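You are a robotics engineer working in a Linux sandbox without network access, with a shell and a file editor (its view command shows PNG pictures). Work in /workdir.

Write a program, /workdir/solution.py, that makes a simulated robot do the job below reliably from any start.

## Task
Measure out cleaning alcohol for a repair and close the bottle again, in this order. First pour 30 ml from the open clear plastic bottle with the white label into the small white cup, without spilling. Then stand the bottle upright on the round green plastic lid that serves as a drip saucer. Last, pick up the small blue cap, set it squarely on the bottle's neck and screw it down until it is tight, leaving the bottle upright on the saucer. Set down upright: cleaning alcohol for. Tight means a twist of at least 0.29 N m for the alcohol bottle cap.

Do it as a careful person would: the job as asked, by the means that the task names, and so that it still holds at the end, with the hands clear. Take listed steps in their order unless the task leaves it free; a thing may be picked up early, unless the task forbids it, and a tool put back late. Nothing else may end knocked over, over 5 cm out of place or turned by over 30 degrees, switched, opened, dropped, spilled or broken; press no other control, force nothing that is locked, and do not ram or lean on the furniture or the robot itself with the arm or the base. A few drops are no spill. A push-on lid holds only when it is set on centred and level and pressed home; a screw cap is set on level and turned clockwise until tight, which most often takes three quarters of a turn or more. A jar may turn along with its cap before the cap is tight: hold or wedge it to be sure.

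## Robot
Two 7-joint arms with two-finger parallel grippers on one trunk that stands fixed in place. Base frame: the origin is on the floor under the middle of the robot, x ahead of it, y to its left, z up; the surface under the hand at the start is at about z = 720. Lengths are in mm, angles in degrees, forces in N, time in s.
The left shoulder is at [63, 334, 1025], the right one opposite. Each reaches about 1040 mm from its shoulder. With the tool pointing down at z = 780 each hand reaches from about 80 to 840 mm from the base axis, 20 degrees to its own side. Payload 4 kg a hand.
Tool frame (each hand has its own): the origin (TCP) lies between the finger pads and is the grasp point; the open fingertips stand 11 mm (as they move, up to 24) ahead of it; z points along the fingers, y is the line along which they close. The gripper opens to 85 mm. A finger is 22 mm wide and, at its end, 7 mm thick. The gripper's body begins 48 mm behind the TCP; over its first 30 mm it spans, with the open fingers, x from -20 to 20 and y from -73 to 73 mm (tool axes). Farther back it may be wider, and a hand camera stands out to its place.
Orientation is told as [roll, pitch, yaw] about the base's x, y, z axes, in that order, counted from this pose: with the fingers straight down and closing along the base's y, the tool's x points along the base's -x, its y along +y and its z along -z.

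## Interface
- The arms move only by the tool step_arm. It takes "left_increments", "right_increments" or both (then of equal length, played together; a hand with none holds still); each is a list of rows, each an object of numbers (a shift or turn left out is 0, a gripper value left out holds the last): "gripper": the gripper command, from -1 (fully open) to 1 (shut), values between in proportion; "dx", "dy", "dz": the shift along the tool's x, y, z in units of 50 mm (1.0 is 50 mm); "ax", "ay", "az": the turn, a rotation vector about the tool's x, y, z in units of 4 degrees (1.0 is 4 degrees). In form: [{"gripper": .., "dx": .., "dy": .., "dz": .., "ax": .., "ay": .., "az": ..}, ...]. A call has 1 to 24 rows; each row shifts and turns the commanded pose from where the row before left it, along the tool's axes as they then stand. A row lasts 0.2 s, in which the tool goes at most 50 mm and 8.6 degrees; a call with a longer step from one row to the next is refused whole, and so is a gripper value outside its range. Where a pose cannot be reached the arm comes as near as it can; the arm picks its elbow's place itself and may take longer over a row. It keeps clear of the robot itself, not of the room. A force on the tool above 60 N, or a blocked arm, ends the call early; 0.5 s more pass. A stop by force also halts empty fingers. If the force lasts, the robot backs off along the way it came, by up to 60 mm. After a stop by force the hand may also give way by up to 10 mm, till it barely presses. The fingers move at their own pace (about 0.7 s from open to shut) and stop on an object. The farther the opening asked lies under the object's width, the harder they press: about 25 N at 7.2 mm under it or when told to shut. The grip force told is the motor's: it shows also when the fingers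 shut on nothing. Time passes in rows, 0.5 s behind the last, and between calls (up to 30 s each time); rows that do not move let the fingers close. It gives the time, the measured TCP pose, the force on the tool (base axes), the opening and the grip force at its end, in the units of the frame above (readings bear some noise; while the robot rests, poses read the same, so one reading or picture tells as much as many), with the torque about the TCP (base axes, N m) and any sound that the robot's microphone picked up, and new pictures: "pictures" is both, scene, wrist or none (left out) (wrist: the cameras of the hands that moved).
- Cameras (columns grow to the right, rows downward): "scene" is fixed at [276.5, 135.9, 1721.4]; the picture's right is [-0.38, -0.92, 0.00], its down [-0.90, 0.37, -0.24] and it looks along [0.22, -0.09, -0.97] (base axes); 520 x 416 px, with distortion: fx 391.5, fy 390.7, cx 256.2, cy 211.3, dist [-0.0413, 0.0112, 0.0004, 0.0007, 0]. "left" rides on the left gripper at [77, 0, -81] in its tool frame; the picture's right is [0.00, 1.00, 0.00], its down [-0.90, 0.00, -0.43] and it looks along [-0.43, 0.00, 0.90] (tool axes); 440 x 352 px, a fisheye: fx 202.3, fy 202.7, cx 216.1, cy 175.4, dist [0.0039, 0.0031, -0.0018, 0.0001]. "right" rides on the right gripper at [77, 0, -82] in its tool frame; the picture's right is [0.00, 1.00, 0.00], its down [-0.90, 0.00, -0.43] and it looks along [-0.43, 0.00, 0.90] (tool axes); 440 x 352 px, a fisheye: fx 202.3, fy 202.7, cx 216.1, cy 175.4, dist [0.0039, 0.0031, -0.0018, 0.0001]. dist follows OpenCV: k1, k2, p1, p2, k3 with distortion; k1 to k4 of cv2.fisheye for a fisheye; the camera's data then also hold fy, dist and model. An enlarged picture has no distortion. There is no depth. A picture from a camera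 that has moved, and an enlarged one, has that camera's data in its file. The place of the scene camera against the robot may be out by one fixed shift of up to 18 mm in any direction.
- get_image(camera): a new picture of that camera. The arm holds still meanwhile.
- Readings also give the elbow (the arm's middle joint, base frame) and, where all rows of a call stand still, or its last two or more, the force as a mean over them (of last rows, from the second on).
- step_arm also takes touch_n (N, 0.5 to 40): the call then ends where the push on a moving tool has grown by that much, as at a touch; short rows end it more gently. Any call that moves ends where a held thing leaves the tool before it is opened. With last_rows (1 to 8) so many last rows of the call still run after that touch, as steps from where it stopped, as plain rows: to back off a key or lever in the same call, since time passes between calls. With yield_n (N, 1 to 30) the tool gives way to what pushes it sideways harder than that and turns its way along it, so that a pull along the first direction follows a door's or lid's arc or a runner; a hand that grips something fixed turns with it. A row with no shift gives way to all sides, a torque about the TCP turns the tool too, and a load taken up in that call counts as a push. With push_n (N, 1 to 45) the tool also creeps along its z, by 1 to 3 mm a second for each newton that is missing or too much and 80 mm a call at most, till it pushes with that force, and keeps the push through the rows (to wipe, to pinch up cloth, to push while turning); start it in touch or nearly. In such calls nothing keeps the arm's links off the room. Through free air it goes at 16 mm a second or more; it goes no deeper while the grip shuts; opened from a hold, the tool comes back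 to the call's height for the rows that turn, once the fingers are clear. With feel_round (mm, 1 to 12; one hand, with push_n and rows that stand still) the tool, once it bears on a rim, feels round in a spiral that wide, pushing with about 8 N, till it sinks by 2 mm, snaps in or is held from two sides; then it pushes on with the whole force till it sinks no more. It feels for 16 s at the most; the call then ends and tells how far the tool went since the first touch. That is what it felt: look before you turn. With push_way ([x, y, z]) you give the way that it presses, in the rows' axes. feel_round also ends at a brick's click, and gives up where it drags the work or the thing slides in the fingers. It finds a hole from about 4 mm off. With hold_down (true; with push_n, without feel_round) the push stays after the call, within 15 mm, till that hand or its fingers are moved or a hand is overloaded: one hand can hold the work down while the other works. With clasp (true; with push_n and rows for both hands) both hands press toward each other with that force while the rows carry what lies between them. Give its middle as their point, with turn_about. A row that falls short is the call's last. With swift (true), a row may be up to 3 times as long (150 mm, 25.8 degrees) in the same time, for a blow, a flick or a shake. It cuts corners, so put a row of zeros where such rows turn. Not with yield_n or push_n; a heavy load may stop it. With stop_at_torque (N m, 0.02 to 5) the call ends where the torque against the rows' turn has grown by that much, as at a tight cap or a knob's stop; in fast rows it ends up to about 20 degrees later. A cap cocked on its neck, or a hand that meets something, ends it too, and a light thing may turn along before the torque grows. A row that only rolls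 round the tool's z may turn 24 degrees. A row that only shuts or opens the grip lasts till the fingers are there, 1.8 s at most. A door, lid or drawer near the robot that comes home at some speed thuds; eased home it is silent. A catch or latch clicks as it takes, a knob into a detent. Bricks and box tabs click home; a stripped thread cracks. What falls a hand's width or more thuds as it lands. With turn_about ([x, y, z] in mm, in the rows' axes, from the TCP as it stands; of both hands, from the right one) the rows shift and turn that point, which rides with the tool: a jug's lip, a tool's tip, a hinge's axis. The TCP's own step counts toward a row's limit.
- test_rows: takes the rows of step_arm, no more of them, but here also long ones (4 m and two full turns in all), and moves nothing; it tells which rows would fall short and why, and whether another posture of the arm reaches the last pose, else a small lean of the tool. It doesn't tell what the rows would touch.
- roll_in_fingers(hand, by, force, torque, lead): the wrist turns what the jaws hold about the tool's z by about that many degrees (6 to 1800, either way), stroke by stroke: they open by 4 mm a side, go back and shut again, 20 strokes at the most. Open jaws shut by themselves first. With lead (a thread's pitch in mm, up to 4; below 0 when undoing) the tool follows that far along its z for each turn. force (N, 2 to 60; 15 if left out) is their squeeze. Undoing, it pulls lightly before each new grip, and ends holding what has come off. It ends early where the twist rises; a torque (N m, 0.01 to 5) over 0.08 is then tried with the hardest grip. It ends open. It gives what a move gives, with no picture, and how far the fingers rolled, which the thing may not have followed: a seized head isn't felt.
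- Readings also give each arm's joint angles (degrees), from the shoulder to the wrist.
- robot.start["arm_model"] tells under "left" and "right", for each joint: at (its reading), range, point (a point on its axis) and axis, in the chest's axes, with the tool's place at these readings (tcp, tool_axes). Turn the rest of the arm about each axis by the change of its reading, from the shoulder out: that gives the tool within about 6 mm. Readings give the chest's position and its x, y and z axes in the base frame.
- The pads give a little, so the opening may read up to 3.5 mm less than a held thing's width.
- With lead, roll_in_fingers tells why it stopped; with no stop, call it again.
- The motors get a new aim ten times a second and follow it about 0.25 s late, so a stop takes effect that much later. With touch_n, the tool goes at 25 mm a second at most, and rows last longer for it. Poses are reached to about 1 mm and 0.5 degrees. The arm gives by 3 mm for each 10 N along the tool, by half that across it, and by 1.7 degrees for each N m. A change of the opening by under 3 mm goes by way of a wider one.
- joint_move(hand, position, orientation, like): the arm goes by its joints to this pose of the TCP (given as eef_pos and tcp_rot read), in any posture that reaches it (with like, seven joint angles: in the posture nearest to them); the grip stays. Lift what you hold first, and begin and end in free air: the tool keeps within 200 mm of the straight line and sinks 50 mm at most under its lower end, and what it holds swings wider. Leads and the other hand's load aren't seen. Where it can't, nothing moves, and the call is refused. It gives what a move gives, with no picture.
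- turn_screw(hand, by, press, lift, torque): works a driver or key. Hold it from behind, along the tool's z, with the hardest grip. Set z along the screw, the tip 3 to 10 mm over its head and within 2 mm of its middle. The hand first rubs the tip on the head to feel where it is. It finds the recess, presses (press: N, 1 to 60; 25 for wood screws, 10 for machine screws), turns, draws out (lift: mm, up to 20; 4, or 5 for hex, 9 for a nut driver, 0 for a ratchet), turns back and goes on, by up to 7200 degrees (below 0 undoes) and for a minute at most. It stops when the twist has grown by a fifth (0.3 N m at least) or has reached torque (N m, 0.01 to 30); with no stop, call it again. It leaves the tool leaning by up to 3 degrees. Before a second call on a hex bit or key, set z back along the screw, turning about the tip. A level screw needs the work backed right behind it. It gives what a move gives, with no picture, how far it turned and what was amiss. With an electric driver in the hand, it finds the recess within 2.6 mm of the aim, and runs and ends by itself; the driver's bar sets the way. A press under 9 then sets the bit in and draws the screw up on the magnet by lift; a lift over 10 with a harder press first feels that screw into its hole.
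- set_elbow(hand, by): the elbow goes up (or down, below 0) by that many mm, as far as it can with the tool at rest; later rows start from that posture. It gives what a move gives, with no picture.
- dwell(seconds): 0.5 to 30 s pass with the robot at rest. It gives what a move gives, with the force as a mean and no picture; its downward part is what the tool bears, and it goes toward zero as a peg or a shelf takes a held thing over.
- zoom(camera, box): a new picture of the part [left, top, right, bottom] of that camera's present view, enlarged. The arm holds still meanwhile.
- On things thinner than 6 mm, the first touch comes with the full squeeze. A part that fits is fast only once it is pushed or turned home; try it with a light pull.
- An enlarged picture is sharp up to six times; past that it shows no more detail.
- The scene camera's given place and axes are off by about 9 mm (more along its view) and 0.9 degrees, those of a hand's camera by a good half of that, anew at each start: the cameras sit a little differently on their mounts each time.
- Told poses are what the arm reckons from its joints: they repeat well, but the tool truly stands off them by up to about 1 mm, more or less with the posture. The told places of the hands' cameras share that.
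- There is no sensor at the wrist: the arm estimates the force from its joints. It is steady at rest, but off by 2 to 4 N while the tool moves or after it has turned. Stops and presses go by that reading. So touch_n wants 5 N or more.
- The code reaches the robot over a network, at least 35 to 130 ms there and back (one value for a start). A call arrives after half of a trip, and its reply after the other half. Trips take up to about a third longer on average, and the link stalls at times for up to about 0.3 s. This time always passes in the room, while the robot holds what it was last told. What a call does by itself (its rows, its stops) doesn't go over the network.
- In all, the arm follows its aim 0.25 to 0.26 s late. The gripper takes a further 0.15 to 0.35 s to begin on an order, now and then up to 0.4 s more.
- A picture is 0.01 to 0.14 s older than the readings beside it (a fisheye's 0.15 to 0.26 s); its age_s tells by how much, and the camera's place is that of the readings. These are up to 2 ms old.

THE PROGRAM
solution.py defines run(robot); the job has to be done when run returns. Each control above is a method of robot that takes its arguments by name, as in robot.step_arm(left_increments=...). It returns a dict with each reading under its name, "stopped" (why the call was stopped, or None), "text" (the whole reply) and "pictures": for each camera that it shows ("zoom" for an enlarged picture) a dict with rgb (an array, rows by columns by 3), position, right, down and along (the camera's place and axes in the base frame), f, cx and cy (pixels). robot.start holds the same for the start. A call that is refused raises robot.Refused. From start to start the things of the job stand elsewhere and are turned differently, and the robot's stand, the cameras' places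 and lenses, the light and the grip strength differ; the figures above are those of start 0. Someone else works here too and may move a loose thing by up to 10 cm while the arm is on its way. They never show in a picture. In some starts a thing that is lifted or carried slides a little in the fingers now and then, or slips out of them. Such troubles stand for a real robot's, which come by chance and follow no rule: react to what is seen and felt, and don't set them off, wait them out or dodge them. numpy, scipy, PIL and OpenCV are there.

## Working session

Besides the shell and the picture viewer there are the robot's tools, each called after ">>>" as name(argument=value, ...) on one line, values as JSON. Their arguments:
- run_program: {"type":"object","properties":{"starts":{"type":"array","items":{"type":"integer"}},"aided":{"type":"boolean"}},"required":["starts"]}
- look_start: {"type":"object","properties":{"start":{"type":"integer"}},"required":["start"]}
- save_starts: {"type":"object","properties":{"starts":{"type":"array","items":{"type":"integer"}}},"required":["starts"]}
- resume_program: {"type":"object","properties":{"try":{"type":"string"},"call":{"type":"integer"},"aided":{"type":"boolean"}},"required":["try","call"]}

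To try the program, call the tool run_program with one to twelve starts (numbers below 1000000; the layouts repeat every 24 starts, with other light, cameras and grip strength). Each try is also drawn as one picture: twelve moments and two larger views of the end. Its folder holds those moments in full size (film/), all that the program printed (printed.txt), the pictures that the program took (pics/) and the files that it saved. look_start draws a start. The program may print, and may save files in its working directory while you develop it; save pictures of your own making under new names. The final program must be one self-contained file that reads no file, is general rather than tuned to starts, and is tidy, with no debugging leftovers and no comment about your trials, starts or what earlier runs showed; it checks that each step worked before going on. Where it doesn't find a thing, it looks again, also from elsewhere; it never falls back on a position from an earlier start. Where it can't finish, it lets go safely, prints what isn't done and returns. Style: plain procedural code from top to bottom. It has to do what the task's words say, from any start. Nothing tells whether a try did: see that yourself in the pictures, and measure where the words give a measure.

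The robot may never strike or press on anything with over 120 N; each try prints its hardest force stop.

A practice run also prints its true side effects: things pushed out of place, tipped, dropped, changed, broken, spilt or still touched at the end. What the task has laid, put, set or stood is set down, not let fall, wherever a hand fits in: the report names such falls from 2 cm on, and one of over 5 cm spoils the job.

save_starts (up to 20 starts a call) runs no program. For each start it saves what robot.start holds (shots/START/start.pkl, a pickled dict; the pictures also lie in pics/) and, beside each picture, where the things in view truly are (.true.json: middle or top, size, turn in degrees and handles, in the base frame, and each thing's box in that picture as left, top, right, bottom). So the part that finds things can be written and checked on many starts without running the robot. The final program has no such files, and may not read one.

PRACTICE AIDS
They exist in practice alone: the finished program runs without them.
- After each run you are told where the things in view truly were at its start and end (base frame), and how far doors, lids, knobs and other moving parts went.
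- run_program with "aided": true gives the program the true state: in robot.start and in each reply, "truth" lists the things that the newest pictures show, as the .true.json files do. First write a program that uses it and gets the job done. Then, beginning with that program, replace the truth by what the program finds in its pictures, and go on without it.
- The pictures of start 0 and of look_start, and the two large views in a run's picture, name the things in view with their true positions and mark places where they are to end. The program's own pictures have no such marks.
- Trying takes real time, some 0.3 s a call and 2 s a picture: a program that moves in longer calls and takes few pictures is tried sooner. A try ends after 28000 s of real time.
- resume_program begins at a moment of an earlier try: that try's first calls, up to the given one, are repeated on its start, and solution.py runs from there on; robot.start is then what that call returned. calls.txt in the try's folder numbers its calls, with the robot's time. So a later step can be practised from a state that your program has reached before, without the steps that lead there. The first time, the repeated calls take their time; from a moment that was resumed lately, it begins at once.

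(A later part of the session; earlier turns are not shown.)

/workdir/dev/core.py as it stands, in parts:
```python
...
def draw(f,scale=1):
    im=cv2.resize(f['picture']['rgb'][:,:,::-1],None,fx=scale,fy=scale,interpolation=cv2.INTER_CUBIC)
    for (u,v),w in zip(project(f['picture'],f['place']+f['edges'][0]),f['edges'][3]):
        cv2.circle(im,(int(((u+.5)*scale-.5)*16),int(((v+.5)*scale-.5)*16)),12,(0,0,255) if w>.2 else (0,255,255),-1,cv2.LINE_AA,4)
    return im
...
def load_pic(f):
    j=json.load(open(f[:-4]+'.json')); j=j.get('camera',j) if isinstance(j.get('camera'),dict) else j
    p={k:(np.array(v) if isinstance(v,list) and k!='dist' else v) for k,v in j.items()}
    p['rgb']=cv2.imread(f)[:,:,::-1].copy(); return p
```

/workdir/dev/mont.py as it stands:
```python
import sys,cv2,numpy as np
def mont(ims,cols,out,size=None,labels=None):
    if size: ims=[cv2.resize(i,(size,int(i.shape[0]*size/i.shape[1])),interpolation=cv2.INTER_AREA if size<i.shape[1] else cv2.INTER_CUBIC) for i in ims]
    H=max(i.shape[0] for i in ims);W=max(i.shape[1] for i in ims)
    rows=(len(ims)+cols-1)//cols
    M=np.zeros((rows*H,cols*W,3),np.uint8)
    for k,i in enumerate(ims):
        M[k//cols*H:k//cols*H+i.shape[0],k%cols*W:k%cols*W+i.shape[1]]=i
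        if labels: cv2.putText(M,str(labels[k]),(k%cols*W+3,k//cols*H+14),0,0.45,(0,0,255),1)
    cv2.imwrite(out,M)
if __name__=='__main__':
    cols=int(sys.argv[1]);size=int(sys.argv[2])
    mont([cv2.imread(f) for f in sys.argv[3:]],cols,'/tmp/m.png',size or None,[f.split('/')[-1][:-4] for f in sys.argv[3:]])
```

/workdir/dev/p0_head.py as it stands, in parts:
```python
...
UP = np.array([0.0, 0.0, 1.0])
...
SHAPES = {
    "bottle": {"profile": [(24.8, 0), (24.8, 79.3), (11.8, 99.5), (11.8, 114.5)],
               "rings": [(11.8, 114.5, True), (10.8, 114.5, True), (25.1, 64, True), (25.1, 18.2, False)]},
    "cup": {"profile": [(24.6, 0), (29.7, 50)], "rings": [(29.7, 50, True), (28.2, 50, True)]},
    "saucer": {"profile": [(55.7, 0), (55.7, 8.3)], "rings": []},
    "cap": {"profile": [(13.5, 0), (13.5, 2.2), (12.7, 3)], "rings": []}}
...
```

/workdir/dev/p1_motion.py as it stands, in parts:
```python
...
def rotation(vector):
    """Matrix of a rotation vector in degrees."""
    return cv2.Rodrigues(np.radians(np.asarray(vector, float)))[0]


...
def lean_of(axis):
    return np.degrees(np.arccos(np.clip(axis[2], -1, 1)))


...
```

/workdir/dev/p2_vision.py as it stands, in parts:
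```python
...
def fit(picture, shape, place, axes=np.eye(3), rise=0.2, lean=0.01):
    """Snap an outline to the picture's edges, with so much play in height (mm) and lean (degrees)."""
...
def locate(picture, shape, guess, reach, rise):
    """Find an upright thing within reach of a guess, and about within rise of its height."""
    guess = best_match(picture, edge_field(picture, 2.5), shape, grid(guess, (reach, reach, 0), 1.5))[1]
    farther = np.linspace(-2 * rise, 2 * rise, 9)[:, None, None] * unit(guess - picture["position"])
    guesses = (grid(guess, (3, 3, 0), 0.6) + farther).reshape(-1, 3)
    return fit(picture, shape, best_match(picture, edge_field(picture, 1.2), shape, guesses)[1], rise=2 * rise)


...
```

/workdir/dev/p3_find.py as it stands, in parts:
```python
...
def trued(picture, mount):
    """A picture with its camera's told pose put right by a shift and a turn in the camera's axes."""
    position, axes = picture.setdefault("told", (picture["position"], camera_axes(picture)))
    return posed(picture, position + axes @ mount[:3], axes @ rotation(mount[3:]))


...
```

View /tmp/m.png

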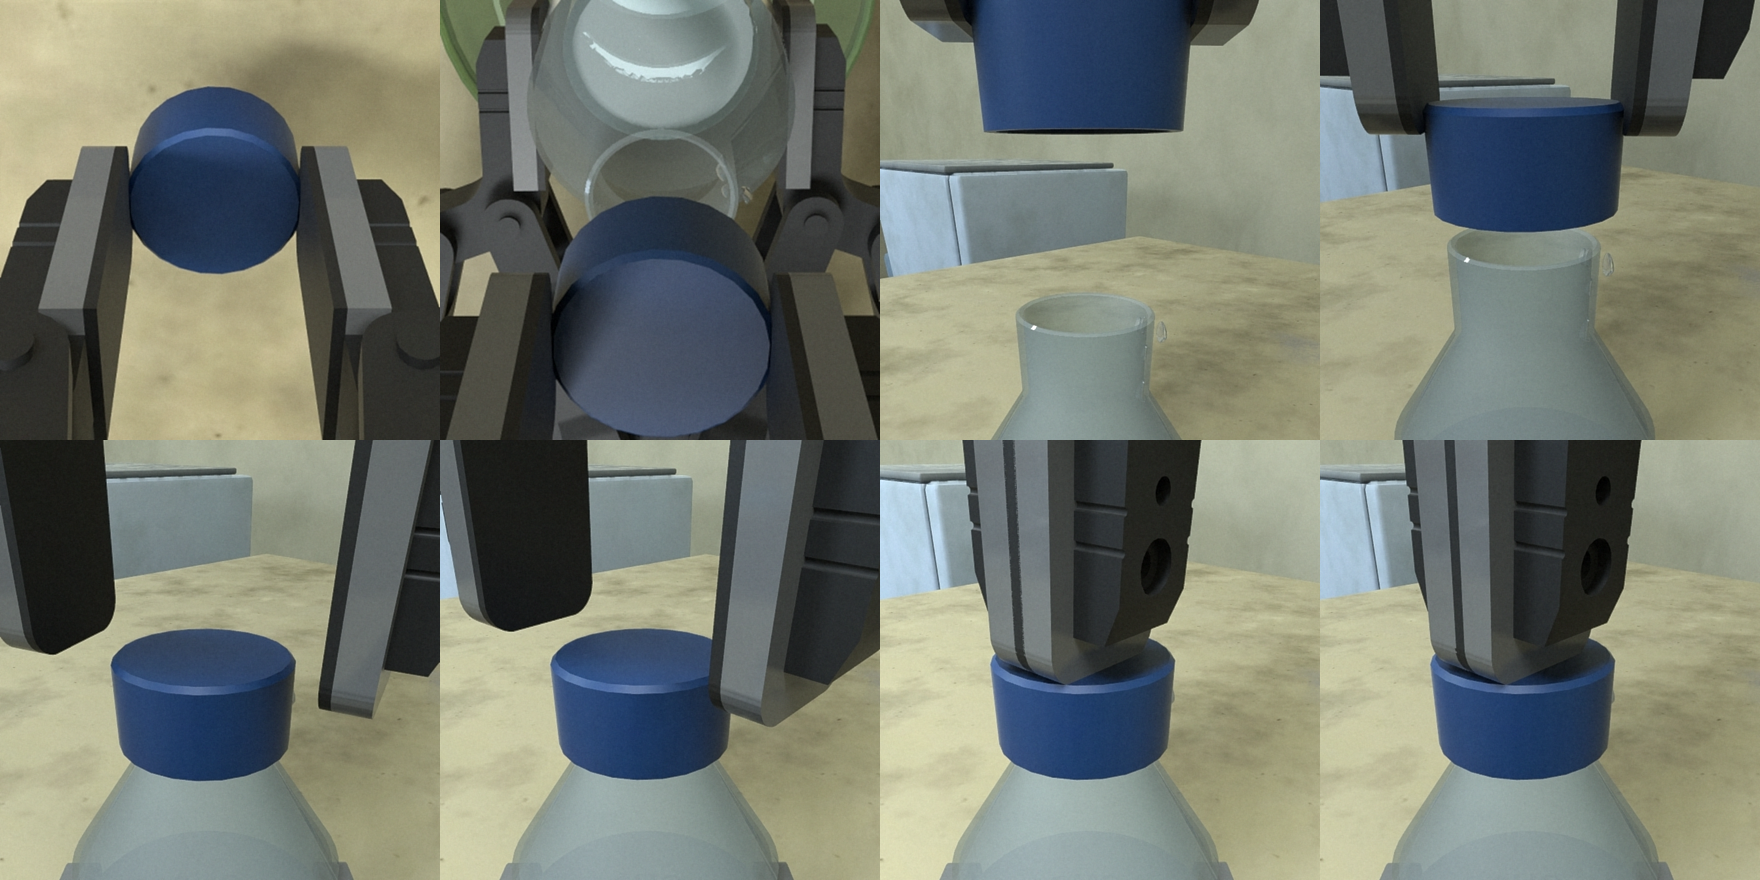

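```bash
cd /workdir; cat > /tmp/b.py <<'E'
exec(open('/workdir/dev/core.py').read())
M=np.array([1.2,-.2,3.4,.06,.8,.2]); MR=np.array([1.07,1.61,-2.62,-.03,.23,.07])
d=pickle.load(open(f'runs/009_start0/hold.pkl','rb')); p=trued(d['r']['pictures']['zoom'],M)
b=locate(p,SHAPES['bottle'],np.array([618,13,723.]),6,2); print('bottle',b['place'],b['score']); ims=[draw(b)]
H=rotation(UP*-45)
d=pickle.load(open(f'runs/009_start0/hoverl2.pkl','rb')); p2=trued(d['r']['pictures']['zoom'],M)
d=pickle.load(open(f'runs/009_start0/cap3.pkl','rb')); p3=trued(d['r']['pictures']['zoom'],MR)
p4=trued(load_pic('runs/011_start0/pics/168_zoom.png'),M)
b4=locate(p4,SHAPES['bottle'],b['place'],1.5,.5); print(b4['place'])
for r in (13.5,):
  for h in (15,15.5,16,16.5,17,17.5,18):
    S=dict(profile=[(r,0),(r,h-.8),(r-.8,h)],rings=[(r,h-.8,False)])
    o=[]
    for p,g in ((p2,b['place']+UP*133),(p3,np.array([549.3,-105.7,755.3])),(p4,b['place']+UP*118)):
        f=locate(p,S,g-UP*h,5,2); f=fit(p,S,f['place'],rise=5,lean=5); o+=['%.2f'%f['score'],(f['place']+UP*h-g)@H,'%.1f'%lean_of(f['axes'][:,2])]
        if h==17: ims.append(draw(f))
    print(r,h,*o)
mont(ims,4,'/tmp/m.png',480)
E
python3 /tmp/b.py
```

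```text
bottle [618.49  13.11 723.35] 0.5297933062287516
[621.41  10.68 723.06]
13.5 15 0.70 [ 6.37  0.89 -0.03] 0.4 0.92 [-0.14 -0.94  2.66] 3.9 0.83 [ 1.13  0.07 -0.15] 2.4
13.5 15.5 0.72 [ 8.5   0.23 -0.09] 0.8 0.79 [-0.01 -0.59  3.17] 0.1 0.57 [1.6  0.53 0.81] 1.4
13.5 16 0.60 [11.58  1.93 -0.45] 0.4 0.84 [-1.43 -3.71 -2.77] 0.7 0.89 [ 4.68  0.02 -1.26] 1.3
13.5 16.5 0.69 [13.83 -1.07 -0.42] 0.8 0.85 [-1.45 -3.95 -2.58] 0.4 0.80 [ 6.83 -0.16 -1.95] 0.7
13.5 17 0.51 [ 8.87 -1.1  -0.09] 0.7 0.83 [-0.8  -2.15  1.89] 2.3 0.72 [ 8.97 -0.17 -2.64] 0.2
13.5 17.5 0.51 [11.49 -0.79 -0.27] 0.9 0.80 [-1.71 -3.66 -0.45] 3.1 0.61 [ 3.45  0.01 -0.88] 1.7
13.5 18 0.49 [-0.47 -0.45  0.51] 0.9 0.82 [-1.58 -4.39 -1.4 ] 3.0 0.59 [ 3.25  0.03 -0.82] 1.7
```

View /tmp/m.png

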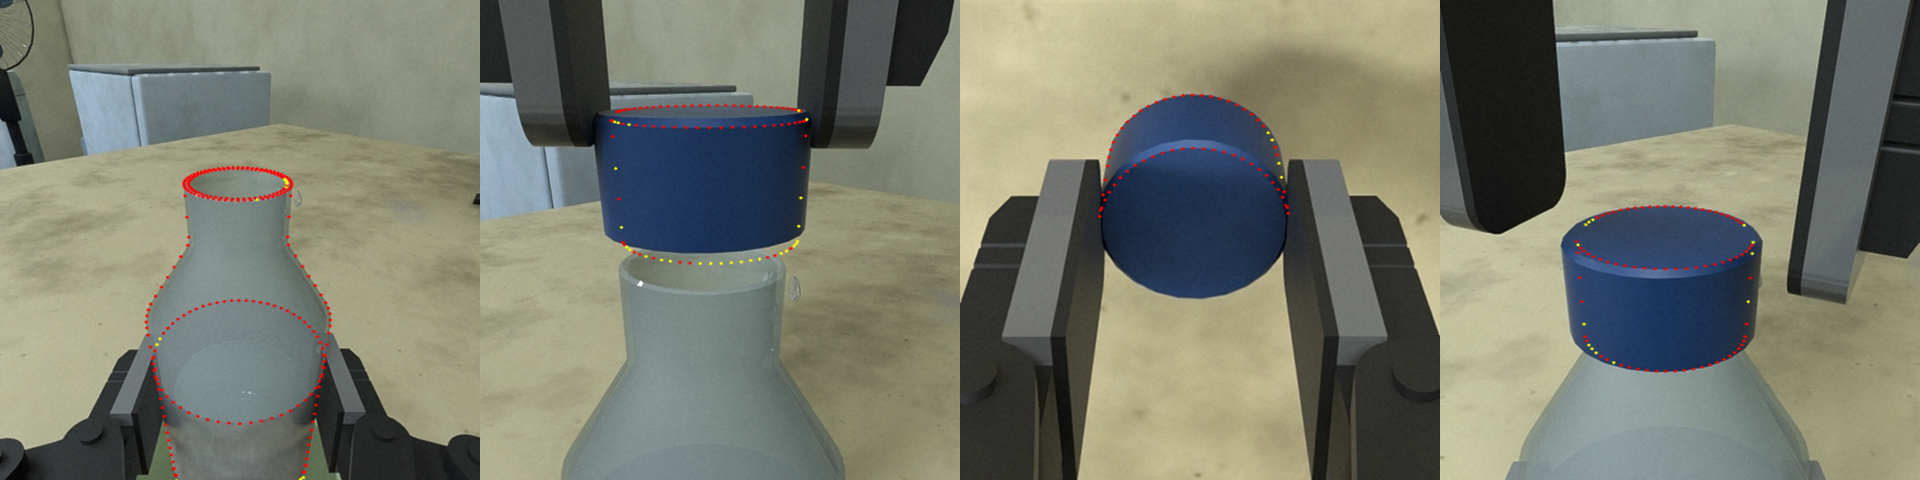

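```bash
cd /workdir && ls dev && cat dev/build.sh && cat dev/p0_head.py && cat dev/p1_motion.py
```

```text
build.sh
core.py
dbg.py
lib0.py
mont.py
p0_head.py
p1_motion.py
p2_vision.py
p3_find.py
p5_bottle.py
shapefit.py
show.py
t1.py
t2.py
traced.txt
#!/bin/bash
# usage: build.sh            -> final file
#        build.sh dbg [test] -> with logging (and a test's own run)
cd /workdir
cat dev/p[0-9]_*.py > solution.py
if [ "$1" = dbg ]; then
  [ -n "$2" ] && cat "$2" >> solution.py
  echo "TRACED = '''$(cat dev/traced.txt)'''" >> solution.py
  cat dev/dbg.py >> solution.py
fi
python3 -m py_compile solution.py && wc -l solution.py
"""Pour 30 ml of alcohol into the cup, stand the bottle on the saucer and screw its cap tight."""
import cv2
import numpy as np
from numpy.linalg import norm
from scipy.ndimage import map_coordinates
from scipy.optimize import least_squares
from scipy.spatial.transform import Rotation

UP = np.array([0.0, 0.0, 1.0])
FINGERS_DOWN = np.diag([-1.0, 1.0, -1.0])
TABLE = 720.0
TABLE_MIDDLE = np.array([680.0, 60.0, TABLE])
TABLE_REACH = (440, 440)
TRAVEL_HEIGHT = TABLE + 230
FULL_OPENING = 85.0
TRUNK_CORNER = np.array([205.0, 420.0, 900.0])
SIDE_LIMITS = (-640.0, 760.0)
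# The hand with open fingers, as balls in the tool frame (x, y, z, radius); the last is the wrist.
HAND_BALLS = np.array([
    (0, 47, 0, 13), (0, -47, 0, 13), (0, 55, -42, 19), (0, -55, -42, 19), (0, 50, -80, 19),
    (0, -50, -80, 19), (0, 0, -70, 24), (80, 0, -104, 22), (-42, 0, -106, 22), (0, 0, -135, 40),
    (58, 25, -157, 24), (58, -25, -157, 24), (0, 0, -195, 40), (0, 0, -250, 44), (0, 0, -310, 52)], float)
BOTTLE_BALLS = np.array([(-40, 0, 14, 27), (0, 0, 3, 25), (42, 0, -8, 14)], float)
SIZES = {"bottle": (25, 115), "cup": (29, 50), "saucer": (56, 9), "cap": (13.5, 3)}
# Round things: a profile of (radius, height), and rings that show all round or on the near side only.
SHAPES = {
    "bottle": {"profile": [(24.8, 0), (24.8, 79.3), (11.8, 99.5), (11.8, 114.5)],
               "rings": [(11.8, 114.5, True), (10.8, 114.5, True), (25.1, 64, True), (25.1, 18.2, False)]},
    "cup": {"profile": [(24.6, 0), (29.7, 50)], "rings": [(29.7, 50, True), (28.2, 50, True)]},
    "saucer": {"profile": [(55.7, 0), (55.7, 8.3)], "rings": []},
    "cap": {"profile": [(13.5, 0), (13.5, 2.2), (12.7, 3)], "rings": []}}
# A patch of each thing: its height and radius, and its blueness and greenness beside the table's.
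PATCHES = {"bottle": (80, 21, (0.19, 0.105)), "cup": (50, 25, (0.16, 0.055)),
           "saucer": (5, 50, (-0.06, 0.13)), "cap": (3, 11, (0.7, 0.33))}
LEAST_SCORES = {"bottle": 0.42, "cup": 0.42, "saucer": 0.6, "cap": 0.75}
# Poses from which the left hand looks over the table (x, y, z, heading, dip); mirrored for the right.
LOOKOUTS = [(420, 150, 1020, 0, 70), (520, 230, 950, -75, 50), (700, 120, 950, -10, 55), (520, 60, 950, 55, 70)]
MOUNT_PLAY = np.array([4, 4, 6, 0.5, 0.5, 0.5])
MOUTH_HEIGHT, MOUTH_RADIUS = 114.5, 11.0
CARRY_HEIGHTS = (18, 85)
# The lip's way in pouring: the bottle's tilt, and the lip's distance from the cup's axis and its height.
LIP_WAY = np.array([(0, 85, 133), (25, 50, 133), (45, 24, 114), (65, 7, 90), (78, 6, 72), (120, 6, 68)], float)
state = {}
places = {}


# ---------------------------------------------------------------- readings and moves

def call(control, **arguments):
    """Run one control of the robot and keep its readings."""
    reply = getattr(state["robot"], control)(**arguments)
    if "left_eef_pos" in reply:
        state["now"] = reply
    return reply


def reading(hand, name):
    return state["now"][f"{hand}_{name}"]


def pose(hand):
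    turn = Rotation.from_euler("xyz", reading(hand, "tcp_rot"), degrees=True)
    return np.array(reading(hand, "eef_pos"), float), turn.as_matrix() @ FINGERS_DOWN


def rotation(vector):
    """Matrix of a rotation vector in degrees."""
    return cv2.Rodrigues(np.radians(np.asarray(vector, float)))[0]


def turn_between(first, second):
    return Rotation.from_matrix(first.T @ second).as_rotvec(degrees=True)


def unit(vector):
    return vector / norm(vector, axis=-1, keepdims=True)


def flat(vector):
    return vector * [1.0, 1.0, 0.0]


def towards(heading):
    return np.array([np.cos(np.radians(heading)), np.sin(np.radians(heading)), 0.0])


def heading_of(vector):
    return np.degrees(np.arctan2(vector[1], vector[0]))


def lean_of(axis):
    return np.degrees(np.arccos(np.clip(axis[2], -1, 1)))


def aim(heading, dip):
    """Tool axes with the fingers along a heading, dipped below level, the camera on top."""
    along = towards(heading) * np.cos(np.radians(dip)) - UP * np.sin(np.radians(dip))
    across = towards(heading - 90)
    return np.column_stack([np.cross(across, along), across, along])


def subdivide(poses, step, turn):
    """The way through some poses, in pieces of at most step mm and turn degrees."""
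    way = [poses[0]]
    for (p0, axes0), (p1, axes1) in zip(poses, poses[1:]):
        spin = turn_between(axes0, axes1)
        count = int(np.ceil(max(norm(p1 - p0) / step, norm(spin) / turn, 1)))
        way += [(p0 + (p1 - p0) * i / count, axes0 @ rotation(spin * i / count))
                for i in range(1, count + 1)]
    return way


def rows_through(hand, poses, step, turn):
    way = subdivide([pose(hand), *poses], step, turn)
    rows = []
    for (p0, axes0), (p1, axes1) in zip(way, way[1:]):
        values = np.r_[axes0.T @ (p1 - p0) / 50, turn_between(axes0, axes1) / 4]
        rows.append(dict(zip(("dx", "dy", "dz", "ax", "ay", "az"), values.tolist())))
    return rows


def rows_in_reach(hand, rows):
    return "fall short" not in call("test_rows", **{f"{hand}_increments": rows})["text"]


def in_reach(hand, poses):
    return rows_in_reach(hand, rows_through(hand, poses, 2000, 180))


def play(hand, rows, **options):
    return call("step_arm", **{f"{hand}_increments": rows}, **options)["stopped"]


def move(hand, *poses, step=30, turn=7):
    """Go through poses in straight lines; a stop on the way is an error."""
    rows = rows_through(hand, poses, step, turn)
    for first in range(0, len(rows), 24):
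        if not rows_in_reach(hand, rows[first:first + 24]):
            raise RuntimeError(f"the {hand} arm cannot follow its way")
        stopped = play(hand, rows[first:first + 24])
        if stopped:
            raise RuntimeError(stopped)


def shift(hand, by, step=30):
    position, axes = pose(hand)
    move(hand, (position + by, axes), step=step)


def move_exactly(hand, position, axes, step=10):
    for _ in range(4):
        move(hand, (position, axes), step=step, turn=3)
        if norm(pose(hand)[0] - position) < 0.8:
            break


def touch_down(hand, depth):
    """Sink slowly by at most depth; tell whether something was met."""
    position, axes = pose(hand)
    rows = rows_through(hand, [(position - UP * depth, axes)], max(1.0, depth / 23), 1)
    if not rows_in_reach(hand, rows):
        raise RuntimeError(f"the {hand} arm cannot sink any further")
    return play(hand, rows, touch_n=6) is not None


def gripper_value(opening):
    return 1 - 2 * opening / FULL_OPENING


def set_opening(hand, opening):
    play(hand, [{"gripper": gripper_value(opening)}, {}, {}])


def holds(hand, width):
    return reading(hand, "grasp_force") > 3 and abs(reading(hand, "opening") - width) < 4


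# ---------------------------------------------------------------- choosing postures and ways

def shoulder(hand):
    points = np.array(state["robot"].start["arm_model"][hand]["point"])
    return np.r_[points[0, :2], points[1, 2]] + state["now"]["chest position"]


def outward(hand, place):
    return heading_of(place - shoulder(hand))


def postures(hand, position, axes):
    """The two elbow-up sets of joint angles for a tool pose, and the elbow's place."""
    model = state["robot"].start["arm_model"][hand]
    joints = np.array([*model["point"][1::2], model["tcp"]])
    upper, fore, tool = norm(np.diff(joints, axis=0), axis=1)
    wrist = position - axes[:, 2] * tool - shoulder(hand)
    bend = np.arccos(np.clip((wrist @ wrist - upper ** 2 - fore ** 2) / (2 * upper * fore), -1, 1))
    slope = lean_of(unit(wrist)) - np.degrees(np.arctan2(fore * np.sin(bend), upper + fore * np.cos(bend)))
    heading, bend = heading_of(wrist), np.degrees(bend)
    rest = aim(heading, slope + bend - 90).T @ axes
    sense = -model["axis"][0][2]
    angles = [[-sense * heading, slope, 0, bend, sense * heading_of(-flip * rest[:, 2]),
               flip * lean_of(rest[2]), sense * heading_of(flip * rest[2] * [1, -1, 1])]
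              for flip in (1, -1)]
    return np.array(angles), shoulder(hand) + aim(heading, slope - 90)[:, 2] * upper


def joint_room(hand, angles):
    """Degrees between joint angles and the nearest of their limits."""
    low, high = np.array(state["robot"].start["arm_model"][hand]["range"]).T
    return np.minimum(angles - low, high - angles).min(axis=-1)


def posts(*names):
    """Known things as upright cylinders: place, radius and the height of the top."""
    return [(places[name], SIZES[name][0], places[name][2] + SIZES[name][1])
            for name in names if name in places]


def arm_balls(hand, position, axes, elbow):
    """Centres and radii of balls that cover a hand, the bottle if it is carried, and the forearm."""
    balls = np.vstack([BOTTLE_BALLS, HAND_BALLS]) if hand == "left" and state["grip"] else HAND_BALLS
    centres = position + balls[:, :3] @ axes.T
    return np.vstack([centres, np.linspace(centres[-1], elbow, 5)]), np.r_[balls[:, 3], [50] * 5]


def clearance(centres, radii, obstacles):
    """Smallest gap of some balls to the obstacles, the trunk and the sides of the table."""
    gaps = [norm(np.maximum(np.abs(centres) - TRUNK_CORNER, 0), axis=1),
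            centres[:, 1] - SIDE_LIMITS[0], SIDE_LIMITS[1] - centres[:, 1]]
    for place, radius, top in obstacles:
        gaps.append(np.hypot(np.maximum(norm(flat(centres - place), axis=1) - radius, 0),
                             np.maximum(centres[:, 2] - top, 0)))
    return (np.array(gaps) - radii).min()


def rate(hand, poses, obstacles):
    """How easy a way is (1 with room to spare, 0 or less if barred) and the posture to begin it in."""
    way = subdivide(poses, 60, 25)
    solved = [postures(hand, *stop) for stop in way]
    angles = np.array([both for both, _ in solved])
    first = angles[0]
    room = joint_room(hand, np.unwrap(angles, period=360, axis=0)).min(axis=0)
    gap = min(clearance(*arm_balls(hand, *stop, elbow), obstacles) for stop, (_, elbow) in zip(way, solved))
    if np.allclose(poses[0][0], pose(hand)[0]):
        best = np.argmin(norm(first - reading(hand, "joint angles"), axis=1))
    else:
        best = np.argmax(np.minimum(room, 30) - 0.01 * np.abs(first[:, [4, 6]]).max(axis=1))
    return min((room[best] - 5) / 25, (gap - 3) / 30, 1), first[best]


def ranked(hand, options, obstacles):
    """Options of the form (cost, poses, ...) that are not barred, the best first."""
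    rated = [(rate(hand, option[1], obstacles)[0], option) for option in options]
    rated.sort(key=lambda entry: entry[1][0] - entry[0])
    return [option for ease, option in rated if ease > 0]


def best_of(hand, options, obstacles, purpose):
    options = ranked(hand, options, obstacles)
    if not options:
        raise RuntimeError(f"the {hand} arm has no free way to {purpose}")
    return options[0]


def aloft(position, axes):
    """The pose at travel height from which a hand comes down to the given one."""
    slant = max(lean_of(axes[:, 2]) - 155, 0)
    return flat(position) + UP * max(position[2], TRAVEL_HEIGHT), axes @ rotation([0, slant, 0])


def rise(hand):
    if pose(hand)[0][2] < TRAVEL_HEIGHT - 15:
        move(hand, aloft(*pose(hand)))


def swing(hand, poses):
    """Rise, then go by the joints to the first pose of a way, in a posture that suits all of it."""
    rise(hand)
    for stops in ([poses], [[rest_pose(hand)], poses]):
        try:
            for way in stops:
                position, axes = way[0]
                angles = Rotation.from_matrix(axes @ FINGERS_DOWN).as_euler("xyz", degrees=True)
                reply = call("joint_move", hand=hand, position=position.tolist(),
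                             orientation=angles.tolist(), like=rate(hand, way, [])[1].tolist())
                if reply["stopped"]:
                    raise RuntimeError(reply["stopped"])
            return
        except state["robot"].Refused:
            continue
    move(hand, poses[0])


def rest_pose(hand):
    return flat(shoulder(hand)) * [1, 1.3, 0] + [400, 0, 1020], aim(0, 65)


def park(hand):
    if norm(pose(hand)[0] - rest_pose(hand)[0]) > 20:
        swing(hand, [rest_pose(hand)])
```

```bash
cd /workdir && cat dev/p2_vision.py && cat dev/p3_find.py
```

```text
# ---------------------------------------------------------------- pictures and outlines

def project(picture, points):
    """Pixels of points in the base frame."""
    offset = points - picture["position"]
    x, y, z = (offset @ picture[axis] for axis in ("right", "down", "along"))
    off_axis = np.hypot(x, y) + 1e-9
    if picture.get("model") == "fisheye":
        radius, terms = np.arctan2(off_axis, z), picture["dist"]
    else:
        radius, terms = off_axis / np.maximum(z, 1), picture.get("dist", [])[:2]
    scale = radius * (1 + sum(k * radius ** (2 * i + 2) for i, k in enumerate(terms))) / off_axis
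    return np.stack([picture["f"] * x * scale + picture["cx"],
                     picture.get("fy", picture["f"]) * y * scale + picture["cy"]], axis=-1)


def inside(picture, pixels, margin=3):
    return ((pixels > margin) & (pixels < np.array(picture["rgb"].shape[1::-1]) - 1 - margin)).all(axis=-1)


def sample(image, pixels):
    """Interpolated values of an image with several channels."""
    where = [pixels[..., 1], pixels[..., 0]]
    return np.stack([map_coordinates(image[..., i], where, order=1, mode="nearest")
                     for i in range(image.shape[2])], axis=-1)


def tones(picture, blur=1.0):
    """Brightness, blueness and greenness on a log scale, so that shadows leave the last two alone."""
    smooth = cv2.GaussianBlur(picture["rgb"].astype(np.float32), (0, 0), blur)
    red, green, blue = np.moveaxis(np.log(smooth + 10), 2, 0)
    return np.dstack([(red + green + blue) / 6, blue - (red + green) / 2, green - red])


def ring(radius, height, angles):
    return np.column_stack([radius * np.cos(angles), radius * np.sin(angles), np.full(len(angles), height)])


def outline(shape, eye):
    """Points and directions of the edges that a round thing shows to an eye in its own frame."""
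    corners = np.array(shape["profile"], float)
    sides = np.diff(corners, axis=0)
    normals = np.array([(0, -1), *(sides[:, ::-1] * [1, -1]), (0, 1)])
    away, bearing = np.hypot(*eye[:2]), np.arctan2(eye[1], eye[0])
    angles = np.linspace(-np.pi, np.pi, 60, endpoint=False)
    arcs, points, directions = [], [], []
    for (radius, height), below, above in zip(corners, normals, normals[1:]):
        to_eye = np.column_stack([away * np.cos(angles) - radius, np.full(60, eye[2] - height)])
        if below[0] * above[1] > below[1] * above[0]:
            arcs.append((radius, height, angles[(to_eye @ below) * (to_eye @ above) < 0]))
    arcs = [arc for arc in arcs if arc[:2] not in [circle[:2] for circle in shape["rings"]]]
    arcs += [(radius, height, angles[whole | (away * np.cos(angles) > radius)])
             for radius, height, whole in shape["rings"]]
    for radius, height, seen in arcs:
        points.append(ring(radius, height, seen + bearing))
        directions.append(ring(1, 0, seen + bearing + np.pi / 2))
    for corner, side in zip(corners, sides):
        grazing = (corner[0] + side[0] / side[1] * (eye[2] - corner[1])) / (away + 1e-9)
        count = int(norm(side) / 4)
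        if abs(grazing) < 1 and count:
            for spoke in ring(1, 0, bearing + np.arccos(grazing) * np.array([1, -1])):
                plane = np.array([spoke, UP])
                points.append((corner + np.outer(np.arange(0.5, count) / count, side)) @ plane)
                directions.append(np.tile(unit(side) @ plane, (count, 1)))
    return np.vstack(points), np.vstack(directions)


def across_edges(picture, points, directions):
    """Pixels of edge points and the edges' normals in the picture."""
    pixels = project(picture, points)
    along = unit(project(picture, points + 0.1 * directions) - pixels)
    return pixels, along[..., ::-1] * [1, -1]


def edge_field(picture, blur):
    """For each pixel, how clearly there is an edge, as a vector of twice its normal's angle."""
    down, right = np.gradient(tones(picture, blur) * (blur + 1), axis=(0, 1))
    total = (right ** 2 + down ** 2).sum(axis=2) + 0.03 ** 2
    return np.dstack([(right ** 2 - down ** 2).sum(axis=2) / total, 2 * (right * down).sum(axis=2) / total])


def agreement(picture, field, points, directions):
    """How well the picture's edges run along an outline, 1 at best."""
    pixels, normals = across_edges(picture, points, directions)
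    doubled = np.stack([normals[..., 0] ** 2 - normals[..., 1] ** 2, 2 * normals.prod(axis=-1)], axis=-1)
    return ((sample(field, pixels) * doubled).sum(axis=-1) * inside(picture, pixels)).mean(axis=-1)


def nearest_edges(image, pixels, normals, reach):
    """The clearest edge near each pixel, along its normal, and a weight for it."""
    steps = np.arange(-reach - 0.25, reach + 0.3, 0.25)
    lines = pixels[:, None] + steps[:, None] * normals[:, None]
    along = (normals[:, ::-1] * [1, -1])[:, None]
    values = np.mean([sample(image, lines + aside * along) for aside in (-2, 0, 2)], axis=0)
    slope = norm(values[:, 2:] - values[:, :-2], axis=2) * 2
    peak = (slope >= np.roll(slope, 1, 1)) & (slope >= np.roll(slope, -1, 1))
    peak[:, [0, -1]] = False
    strength = peak * slope / (slope + 0.02) * np.exp(-(steps[1:-1] / reach) ** 2)
    return pixels + steps[1:-1][strength.argmax(axis=1), None] * normals, strength.max(axis=1)


def fit(picture, shape, place, axes=np.eye(3), rise=0.2, lean=0.01):
    """Snap an outline to the picture's edges, with so much play in height (mm) and lean (degrees)."""
    image = tones(picture)
    play_room = np.array([20, 20, rise, lean, lean])
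    change = np.zeros(5)

    def stand(values):
        return place + values[:3], rotation([*values[3:], 0]) @ axes

    def misfit(values):
        foot, frame = stand(values)
        gaps = ((project(picture, foot + points @ frame.T) - edges) * normals).sum(axis=1)
        return np.r_[np.arcsinh(gaps * 2) / np.hypot(1, gaps / 2) ** 0.5 * weights, 3 * values / play_room]

    for reach in (6, 4, 3, 2):
        foot, frame = stand(change)
        points, directions = outline(shape, (picture["position"] - foot) @ frame)
        pixels, normals = across_edges(picture, foot + points @ frame.T, directions @ frame.T)
        edges, weights = nearest_edges(image, pixels, normals, reach)
        weights *= inside(picture, pixels)
        change = least_squares(misfit, change).x
    foot, frame = stand(change)
    points = points @ frame.T
    score = agreement(picture, edge_field(picture, 1.0), foot + points, directions @ frame.T)
    return {"place": foot, "axes": frame, "score": score, "picture": picture,
            "edges": (points, edges, normals, weights)}


def best_match(picture, field, shape, guesses, axes=np.eye(3)):
    """Score and place of the guess at which an outline agrees best with the picture."""
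    points, directions = outline(shape, (picture["position"] - guesses.mean(axis=0)) @ axes)
    every = len(points) // 60 + 1
    scores = agreement(picture, field, guesses[:, None] + points[::every] @ axes.T, directions[::every] @ axes.T)
    return scores.max(), guesses[scores.argmax()], axes


def grid(middle, reach, step):
    """Points around a middle, as far out along x, y and z as given."""
    lines = [np.arange(-round(extent / step), round(extent / step) + 1) * step for extent in reach]
    return middle + np.stack(np.meshgrid(*lines, indexing="ij"), axis=-1).reshape(-1, 3)


def locate(picture, shape, guess, reach, rise):
    """Find an upright thing within reach of a guess, and about within rise of its height."""
    guess = best_match(picture, edge_field(picture, 2.5), shape, grid(guess, (reach, reach, 0), 1.5))[1]
    farther = np.linspace(-2 * rise, 2 * rise, 9)[:, None, None] * unit(guess - picture["position"])
    guesses = (grid(guess, (3, 3, 0), 0.6) + farther).reshape(-1, 3)
    return fit(picture, shape, best_match(picture, edge_field(picture, 1.2), shape, guesses)[1], rise=2 * rise)


def locate_in_fingers(picture, shape, foot, frame, tool, reach, swings):
    """Find a held thing that may have slid over the pads and swung about the line between them."""
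    top = shape["profile"][-1][1]
    for blur, step in ((3.0, 1.5), (1.5, 0.5)):
        field = edge_field(picture, blur)
        tops = foot + frame[:, 2] * top + grid(np.zeros(3), reach, step) @ tool.T
        frames = [rotation(tool[:, 1] * angle) @ frame for angle in swings]
        _, foot, frame = max((best_match(picture, field, shape, tops - axes[:, 2] * top, axes) for axes in frames),
                             key=lambda match: match[0])
        reach, swings = (1.5, 1, 1.5), (-2, -1, 0, 1, 2)
    return fit(picture, shape, foot, frame, rise=20, lean=5)


# ---------------------------------------------------------------- finding the things

def camera_axes(picture):
    return np.column_stack([picture[axis] for axis in ("right", "down", "along")])


def posed(picture, position, axes):
    return dict(picture, position=position, right=axes[:, 0], down=axes[:, 1], along=axes[:, 2])


def trued(picture, mount):
    """A picture with its camera's told pose put right by a shift and a turn in the camera's axes."""
    position, axes = picture.setdefault("told", (picture["position"], camera_axes(picture)))
    return posed(picture, position + axes @ mount[:3], axes @ rotation(mount[3:]))


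def wide_view(camera):
    picture = trued(call("get_image", camera=camera)["pictures"][camera], state["mounts"][camera])
    state["views"][camera] = picture, None if camera == "scene" else pose(camera)
    return picture


def present_view(camera):
    """The camera as it now stands, without taking a picture."""
    picture, then = state["views"][camera]
    if then is None:
        return picture
    position, axes = pose(camera)
    turn = axes @ then[1].T
    return posed(picture, position + turn @ (picture["position"] - then[0]), turn @ camera_axes(picture))


def close_up(camera, foot, radius, height):
    """An enlarged picture of an upright cylinder, or None where its middle is out of view."""
    view = present_view(camera)
    centre = foot + UP * height / 2
    if not inside(view, project(view, centre), 12) or unit(centre - view["position"]) @ view["along"] < 0.55:
        return None
    rim = foot + ring(radius + 10, -5, np.linspace(0, 2 * np.pi, 16))
    pixels = project(view, np.vstack([rim, rim + UP * (height + 10)]))
    middle, half = (pixels.max(axis=0) + pixels.min(axis=0)) / 2, max(np.ptp(pixels, axis=0).max() / 2, 36)
    box = np.clip([middle - half, middle + half], 0, view["rgb"].shape[1::-1])
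    reply = call("zoom", camera=camera, box=box.round().astype(int).ravel().tolist())
    return trued(reply["pictures"]["zoom"], state["mounts"][camera])


def tint_match(picture, name):
    """For each pixel, how much its tint is that of a thing and that of the table, from 0 to 1."""
    image = tones(picture)
    pixels = project(picture, grid(TABLE_MIDDLE, (*TABLE_REACH, 0), 10))
    table = sample(image, pixels[inside(picture, pixels)])
    image -= np.median(table[table[:, 0] > np.percentile(table[:, 0], 90) - 0.3], axis=0)
    tints = np.array([PATCHES[name][2], (0, 0)])
    gaps = (image[:, :, None, 1:] - tints) / (0.35 * np.abs(tints) + [0.06, 0.025])
    return np.exp(-(gaps ** 2).sum(axis=3) / 2) * (image[..., :1] > -0.75)


def candidates(picture, name, middle, reach):
    """Places around a middle where a patch of a thing's size and tint stands out, the best first."""
    height, radius, _ = PATCHES[name]
    spots = grid(middle, (*(np.array(reach) + 2 * radius), 0), 4)
    pixels = project(picture, spots + UP * height)
    charts = sample(tint_match(picture, name), pixels).T * inside(picture, pixels, 0)
    thing, table = charts.reshape(2, len(np.unique(spots[:, 0])), -1)
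    away = np.hypot(*np.mgrid[-25:26, -25:26]) * 4
    core, around = (mask / mask.sum() for mask in (away < radius, np.abs(away - SIZES[name][0] - 16) < 8))
    chart = cv2.filter2D(thing, -1, core - around) * cv2.filter2D(table, -1, around)
    peaks = (chart == cv2.dilate(chart, np.ones((21, 21)))) & (chart > 0.08)
    order = np.argsort(-chart[peaks])
    return [spot for spot in spots[peaks.ravel()][order] if (np.abs(spot - middle)[:2] <= reach).all()]


def examine(camera, name, guess, reach):
    """Enlarge a guessed place; if the thing's outline fits there, note where it stands."""
    picture = close_up(camera, guess, SIZES[name][0] + reach / 2, SIZES[name][1])
    found = picture and locate(picture, SHAPES[name], guess, reach, state["doubts"][camera])
    if found and found["score"] >= LEAST_SCORES[name]:
        places[name] = flat(found["place"]) + UP * guess[2]
        return found
    return None


def search(camera, name, middle, reach, picture=None):
    """Examine the likeliest places of a thing, other than where another one is known to stand."""
    others = [place for other, place in places.items() if {other, name} == {"bottle", "cup"}]
    spots = [spot for spot in candidates(picture or wide_view(camera), name, middle, reach)
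             if all(norm(spot - place) > 40 for place in others)]
    for spot in spots[:3]:
        found = examine(camera, name, spot, 21)
        if found:
            return found
    return None


def sight(camera, name):
    """See a thing where it last stood, or else near by."""
    return (examine(camera, name, places[name], 6 + 2 * state["doubts"][camera])
            or search(camera, name, places[name], (140, 140)))


def true_up(hand, sightings):
    """Work out how a hand's camera sits on its mount, so that all sightings of each thing agree."""
    if sum(map(len, sightings.values())) < 5:
        raise RuntimeError(f"the {hand} camera shows too few of the things")

    def misfit(values):
        gaps = [values[:6] / MOUNT_PLAY]
        for series, spot in zip(sightings.values(), values[6:].reshape(-1, 2)):
            for found in series:
                middle, told = found["edges"][0].mean(axis=0), found["picture"]
                camera = trued(told, values[:6])
                ray = camera_axes(camera) @ camera_axes(told).T @ (found["place"] + middle - told["position"])
                gap = camera["position"] + ray - middle - [*spot, TABLE]
                gaps.append((gap - 0.8 * unit(ray) * (gap @ unit(ray))) / (0.3 + norm(ray) / 1000))
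        return np.concatenate(gaps)

    values = np.concatenate([np.zeros(6), *(places[name][:2] for name in sightings)])
    for loss in ("soft_l1", "cauchy"):
        values = least_squares(misfit, values, loss=loss, f_scale=3).x
    state["mounts"][hand], state["doubts"][hand] = values[:6], 1.5
    for name, spot in zip(sightings, values[6:].reshape(-1, 2)):
        if norm(spot - places[name][:2]) < 25:
            places[name] = np.array([*spot, TABLE])


def lookouts(hand):
    side = np.sign(shoulder(hand)[1])
    return [(np.array([x, y * side, z]), aim(heading * side, dip)) for x, y, z, heading, dip in LOOKOUTS]


def survey(hand):
    """Look over the table from several sides, find the things and true up the camera on them."""
    sightings, pictures = {name: [] for name in SHAPES}, []
    for lookout in lookouts(hand):
        swing(hand, [lookout])
        pictures.append(wide_view(hand))
        for name in SHAPES:
            found = (name in places and examine(hand, name, places[name], 30)
                     or search(hand, name, TABLE_MIDDLE, TABLE_REACH, pictures[-1]))
            sightings[name] += [found] if found else []
    park(hand)
    true_up(hand, {name: series for name, series in sightings.items() if len(series) > 1})
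    return [trued(picture, state["mounts"][hand]) for picture in pictures]


def find_again(name, hand):
    """Search the whole table with the scene camera, then with a free hand from its lookouts."""
    if search("scene", name, TABLE_MIDDLE, TABLE_REACH):
        return
    for lookout in lookouts(hand):
        swing(hand, [lookout])
        if search(hand, name, TABLE_MIDDLE, TABLE_REACH):
            park(hand)
            return
    raise RuntimeError(f"the {name} is nowhere to be seen")


def chart_clutter(pictures):
    """Spots, apart from the job's things, at which most pictures show something other than table."""
    spots = grid(TABLE_MIDDLE, (*TABLE_REACH, 0), 4)
    votes, weights = np.full((2, len(spots)), 1e-20)
    for picture in pictures:
        shade = np.uint8(tones(picture, 0.6)[..., 0] * 90)
        specks = cv2.dilate(cv2.absdiff(shade, cv2.medianBlur(shade, 9)), np.ones((3, 3)))
        table = cv2.blur(tint_match(picture, "cap")[..., 1], (15, 15))
        pixels = project(picture, spots)
        speck, on_table = sample(np.dstack([specks, table]), pixels).T
        weight = inside(picture, pixels) * (on_table > 0.5) / norm(spots - picture["position"], axis=1) ** 4
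        votes, weights = votes + weight * (speck > 4.5), weights + weight
    apart = [norm(spots - places[name], axis=1) > SIZES[name][0] + 40 for name in places]
    return spots[(votes > 0.6 * weights) & np.all(apart, axis=0)]


def settle(hand, name):
    """Look at a thing until it is twice seen at the same place, or twice not seen."""
    last = sight(hand, name)
    for _ in range(8):
        call("dwell", seconds=0.5)
        found = sight(hand, name)
        if not (found or last) or found and last and norm(flat(found["place"] - last["place"])) < 1.2:
            return found
        last = found
    return None


def come_near(hand, name, options, obstacles, looks):
    """Follow the best way to a thing through its first stops, looking at each; return the rest of it."""
    for _ in range(5):
        planned = places[name]
        way = best_of(hand, options(hand), obstacles(), f"the {name}")[1]
        swing(hand, way)
        for count, (position, axes) in enumerate(way[1:looks + 1], 1):
            move(hand, (position + places[name] - planned, axes), step=20)
            found = settle(hand, name)
            if not found or norm(places[name] - planned) > 10:
                move(hand, *way[:count][::-1])
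                break
        else:
            return [(position + places[name] - planned, axes) for position, axes in way[looks:]]
        if not found:
            park(hand)
            find_again(name, hand)
    raise RuntimeError(f"the {name} could not be seen from near by")
```

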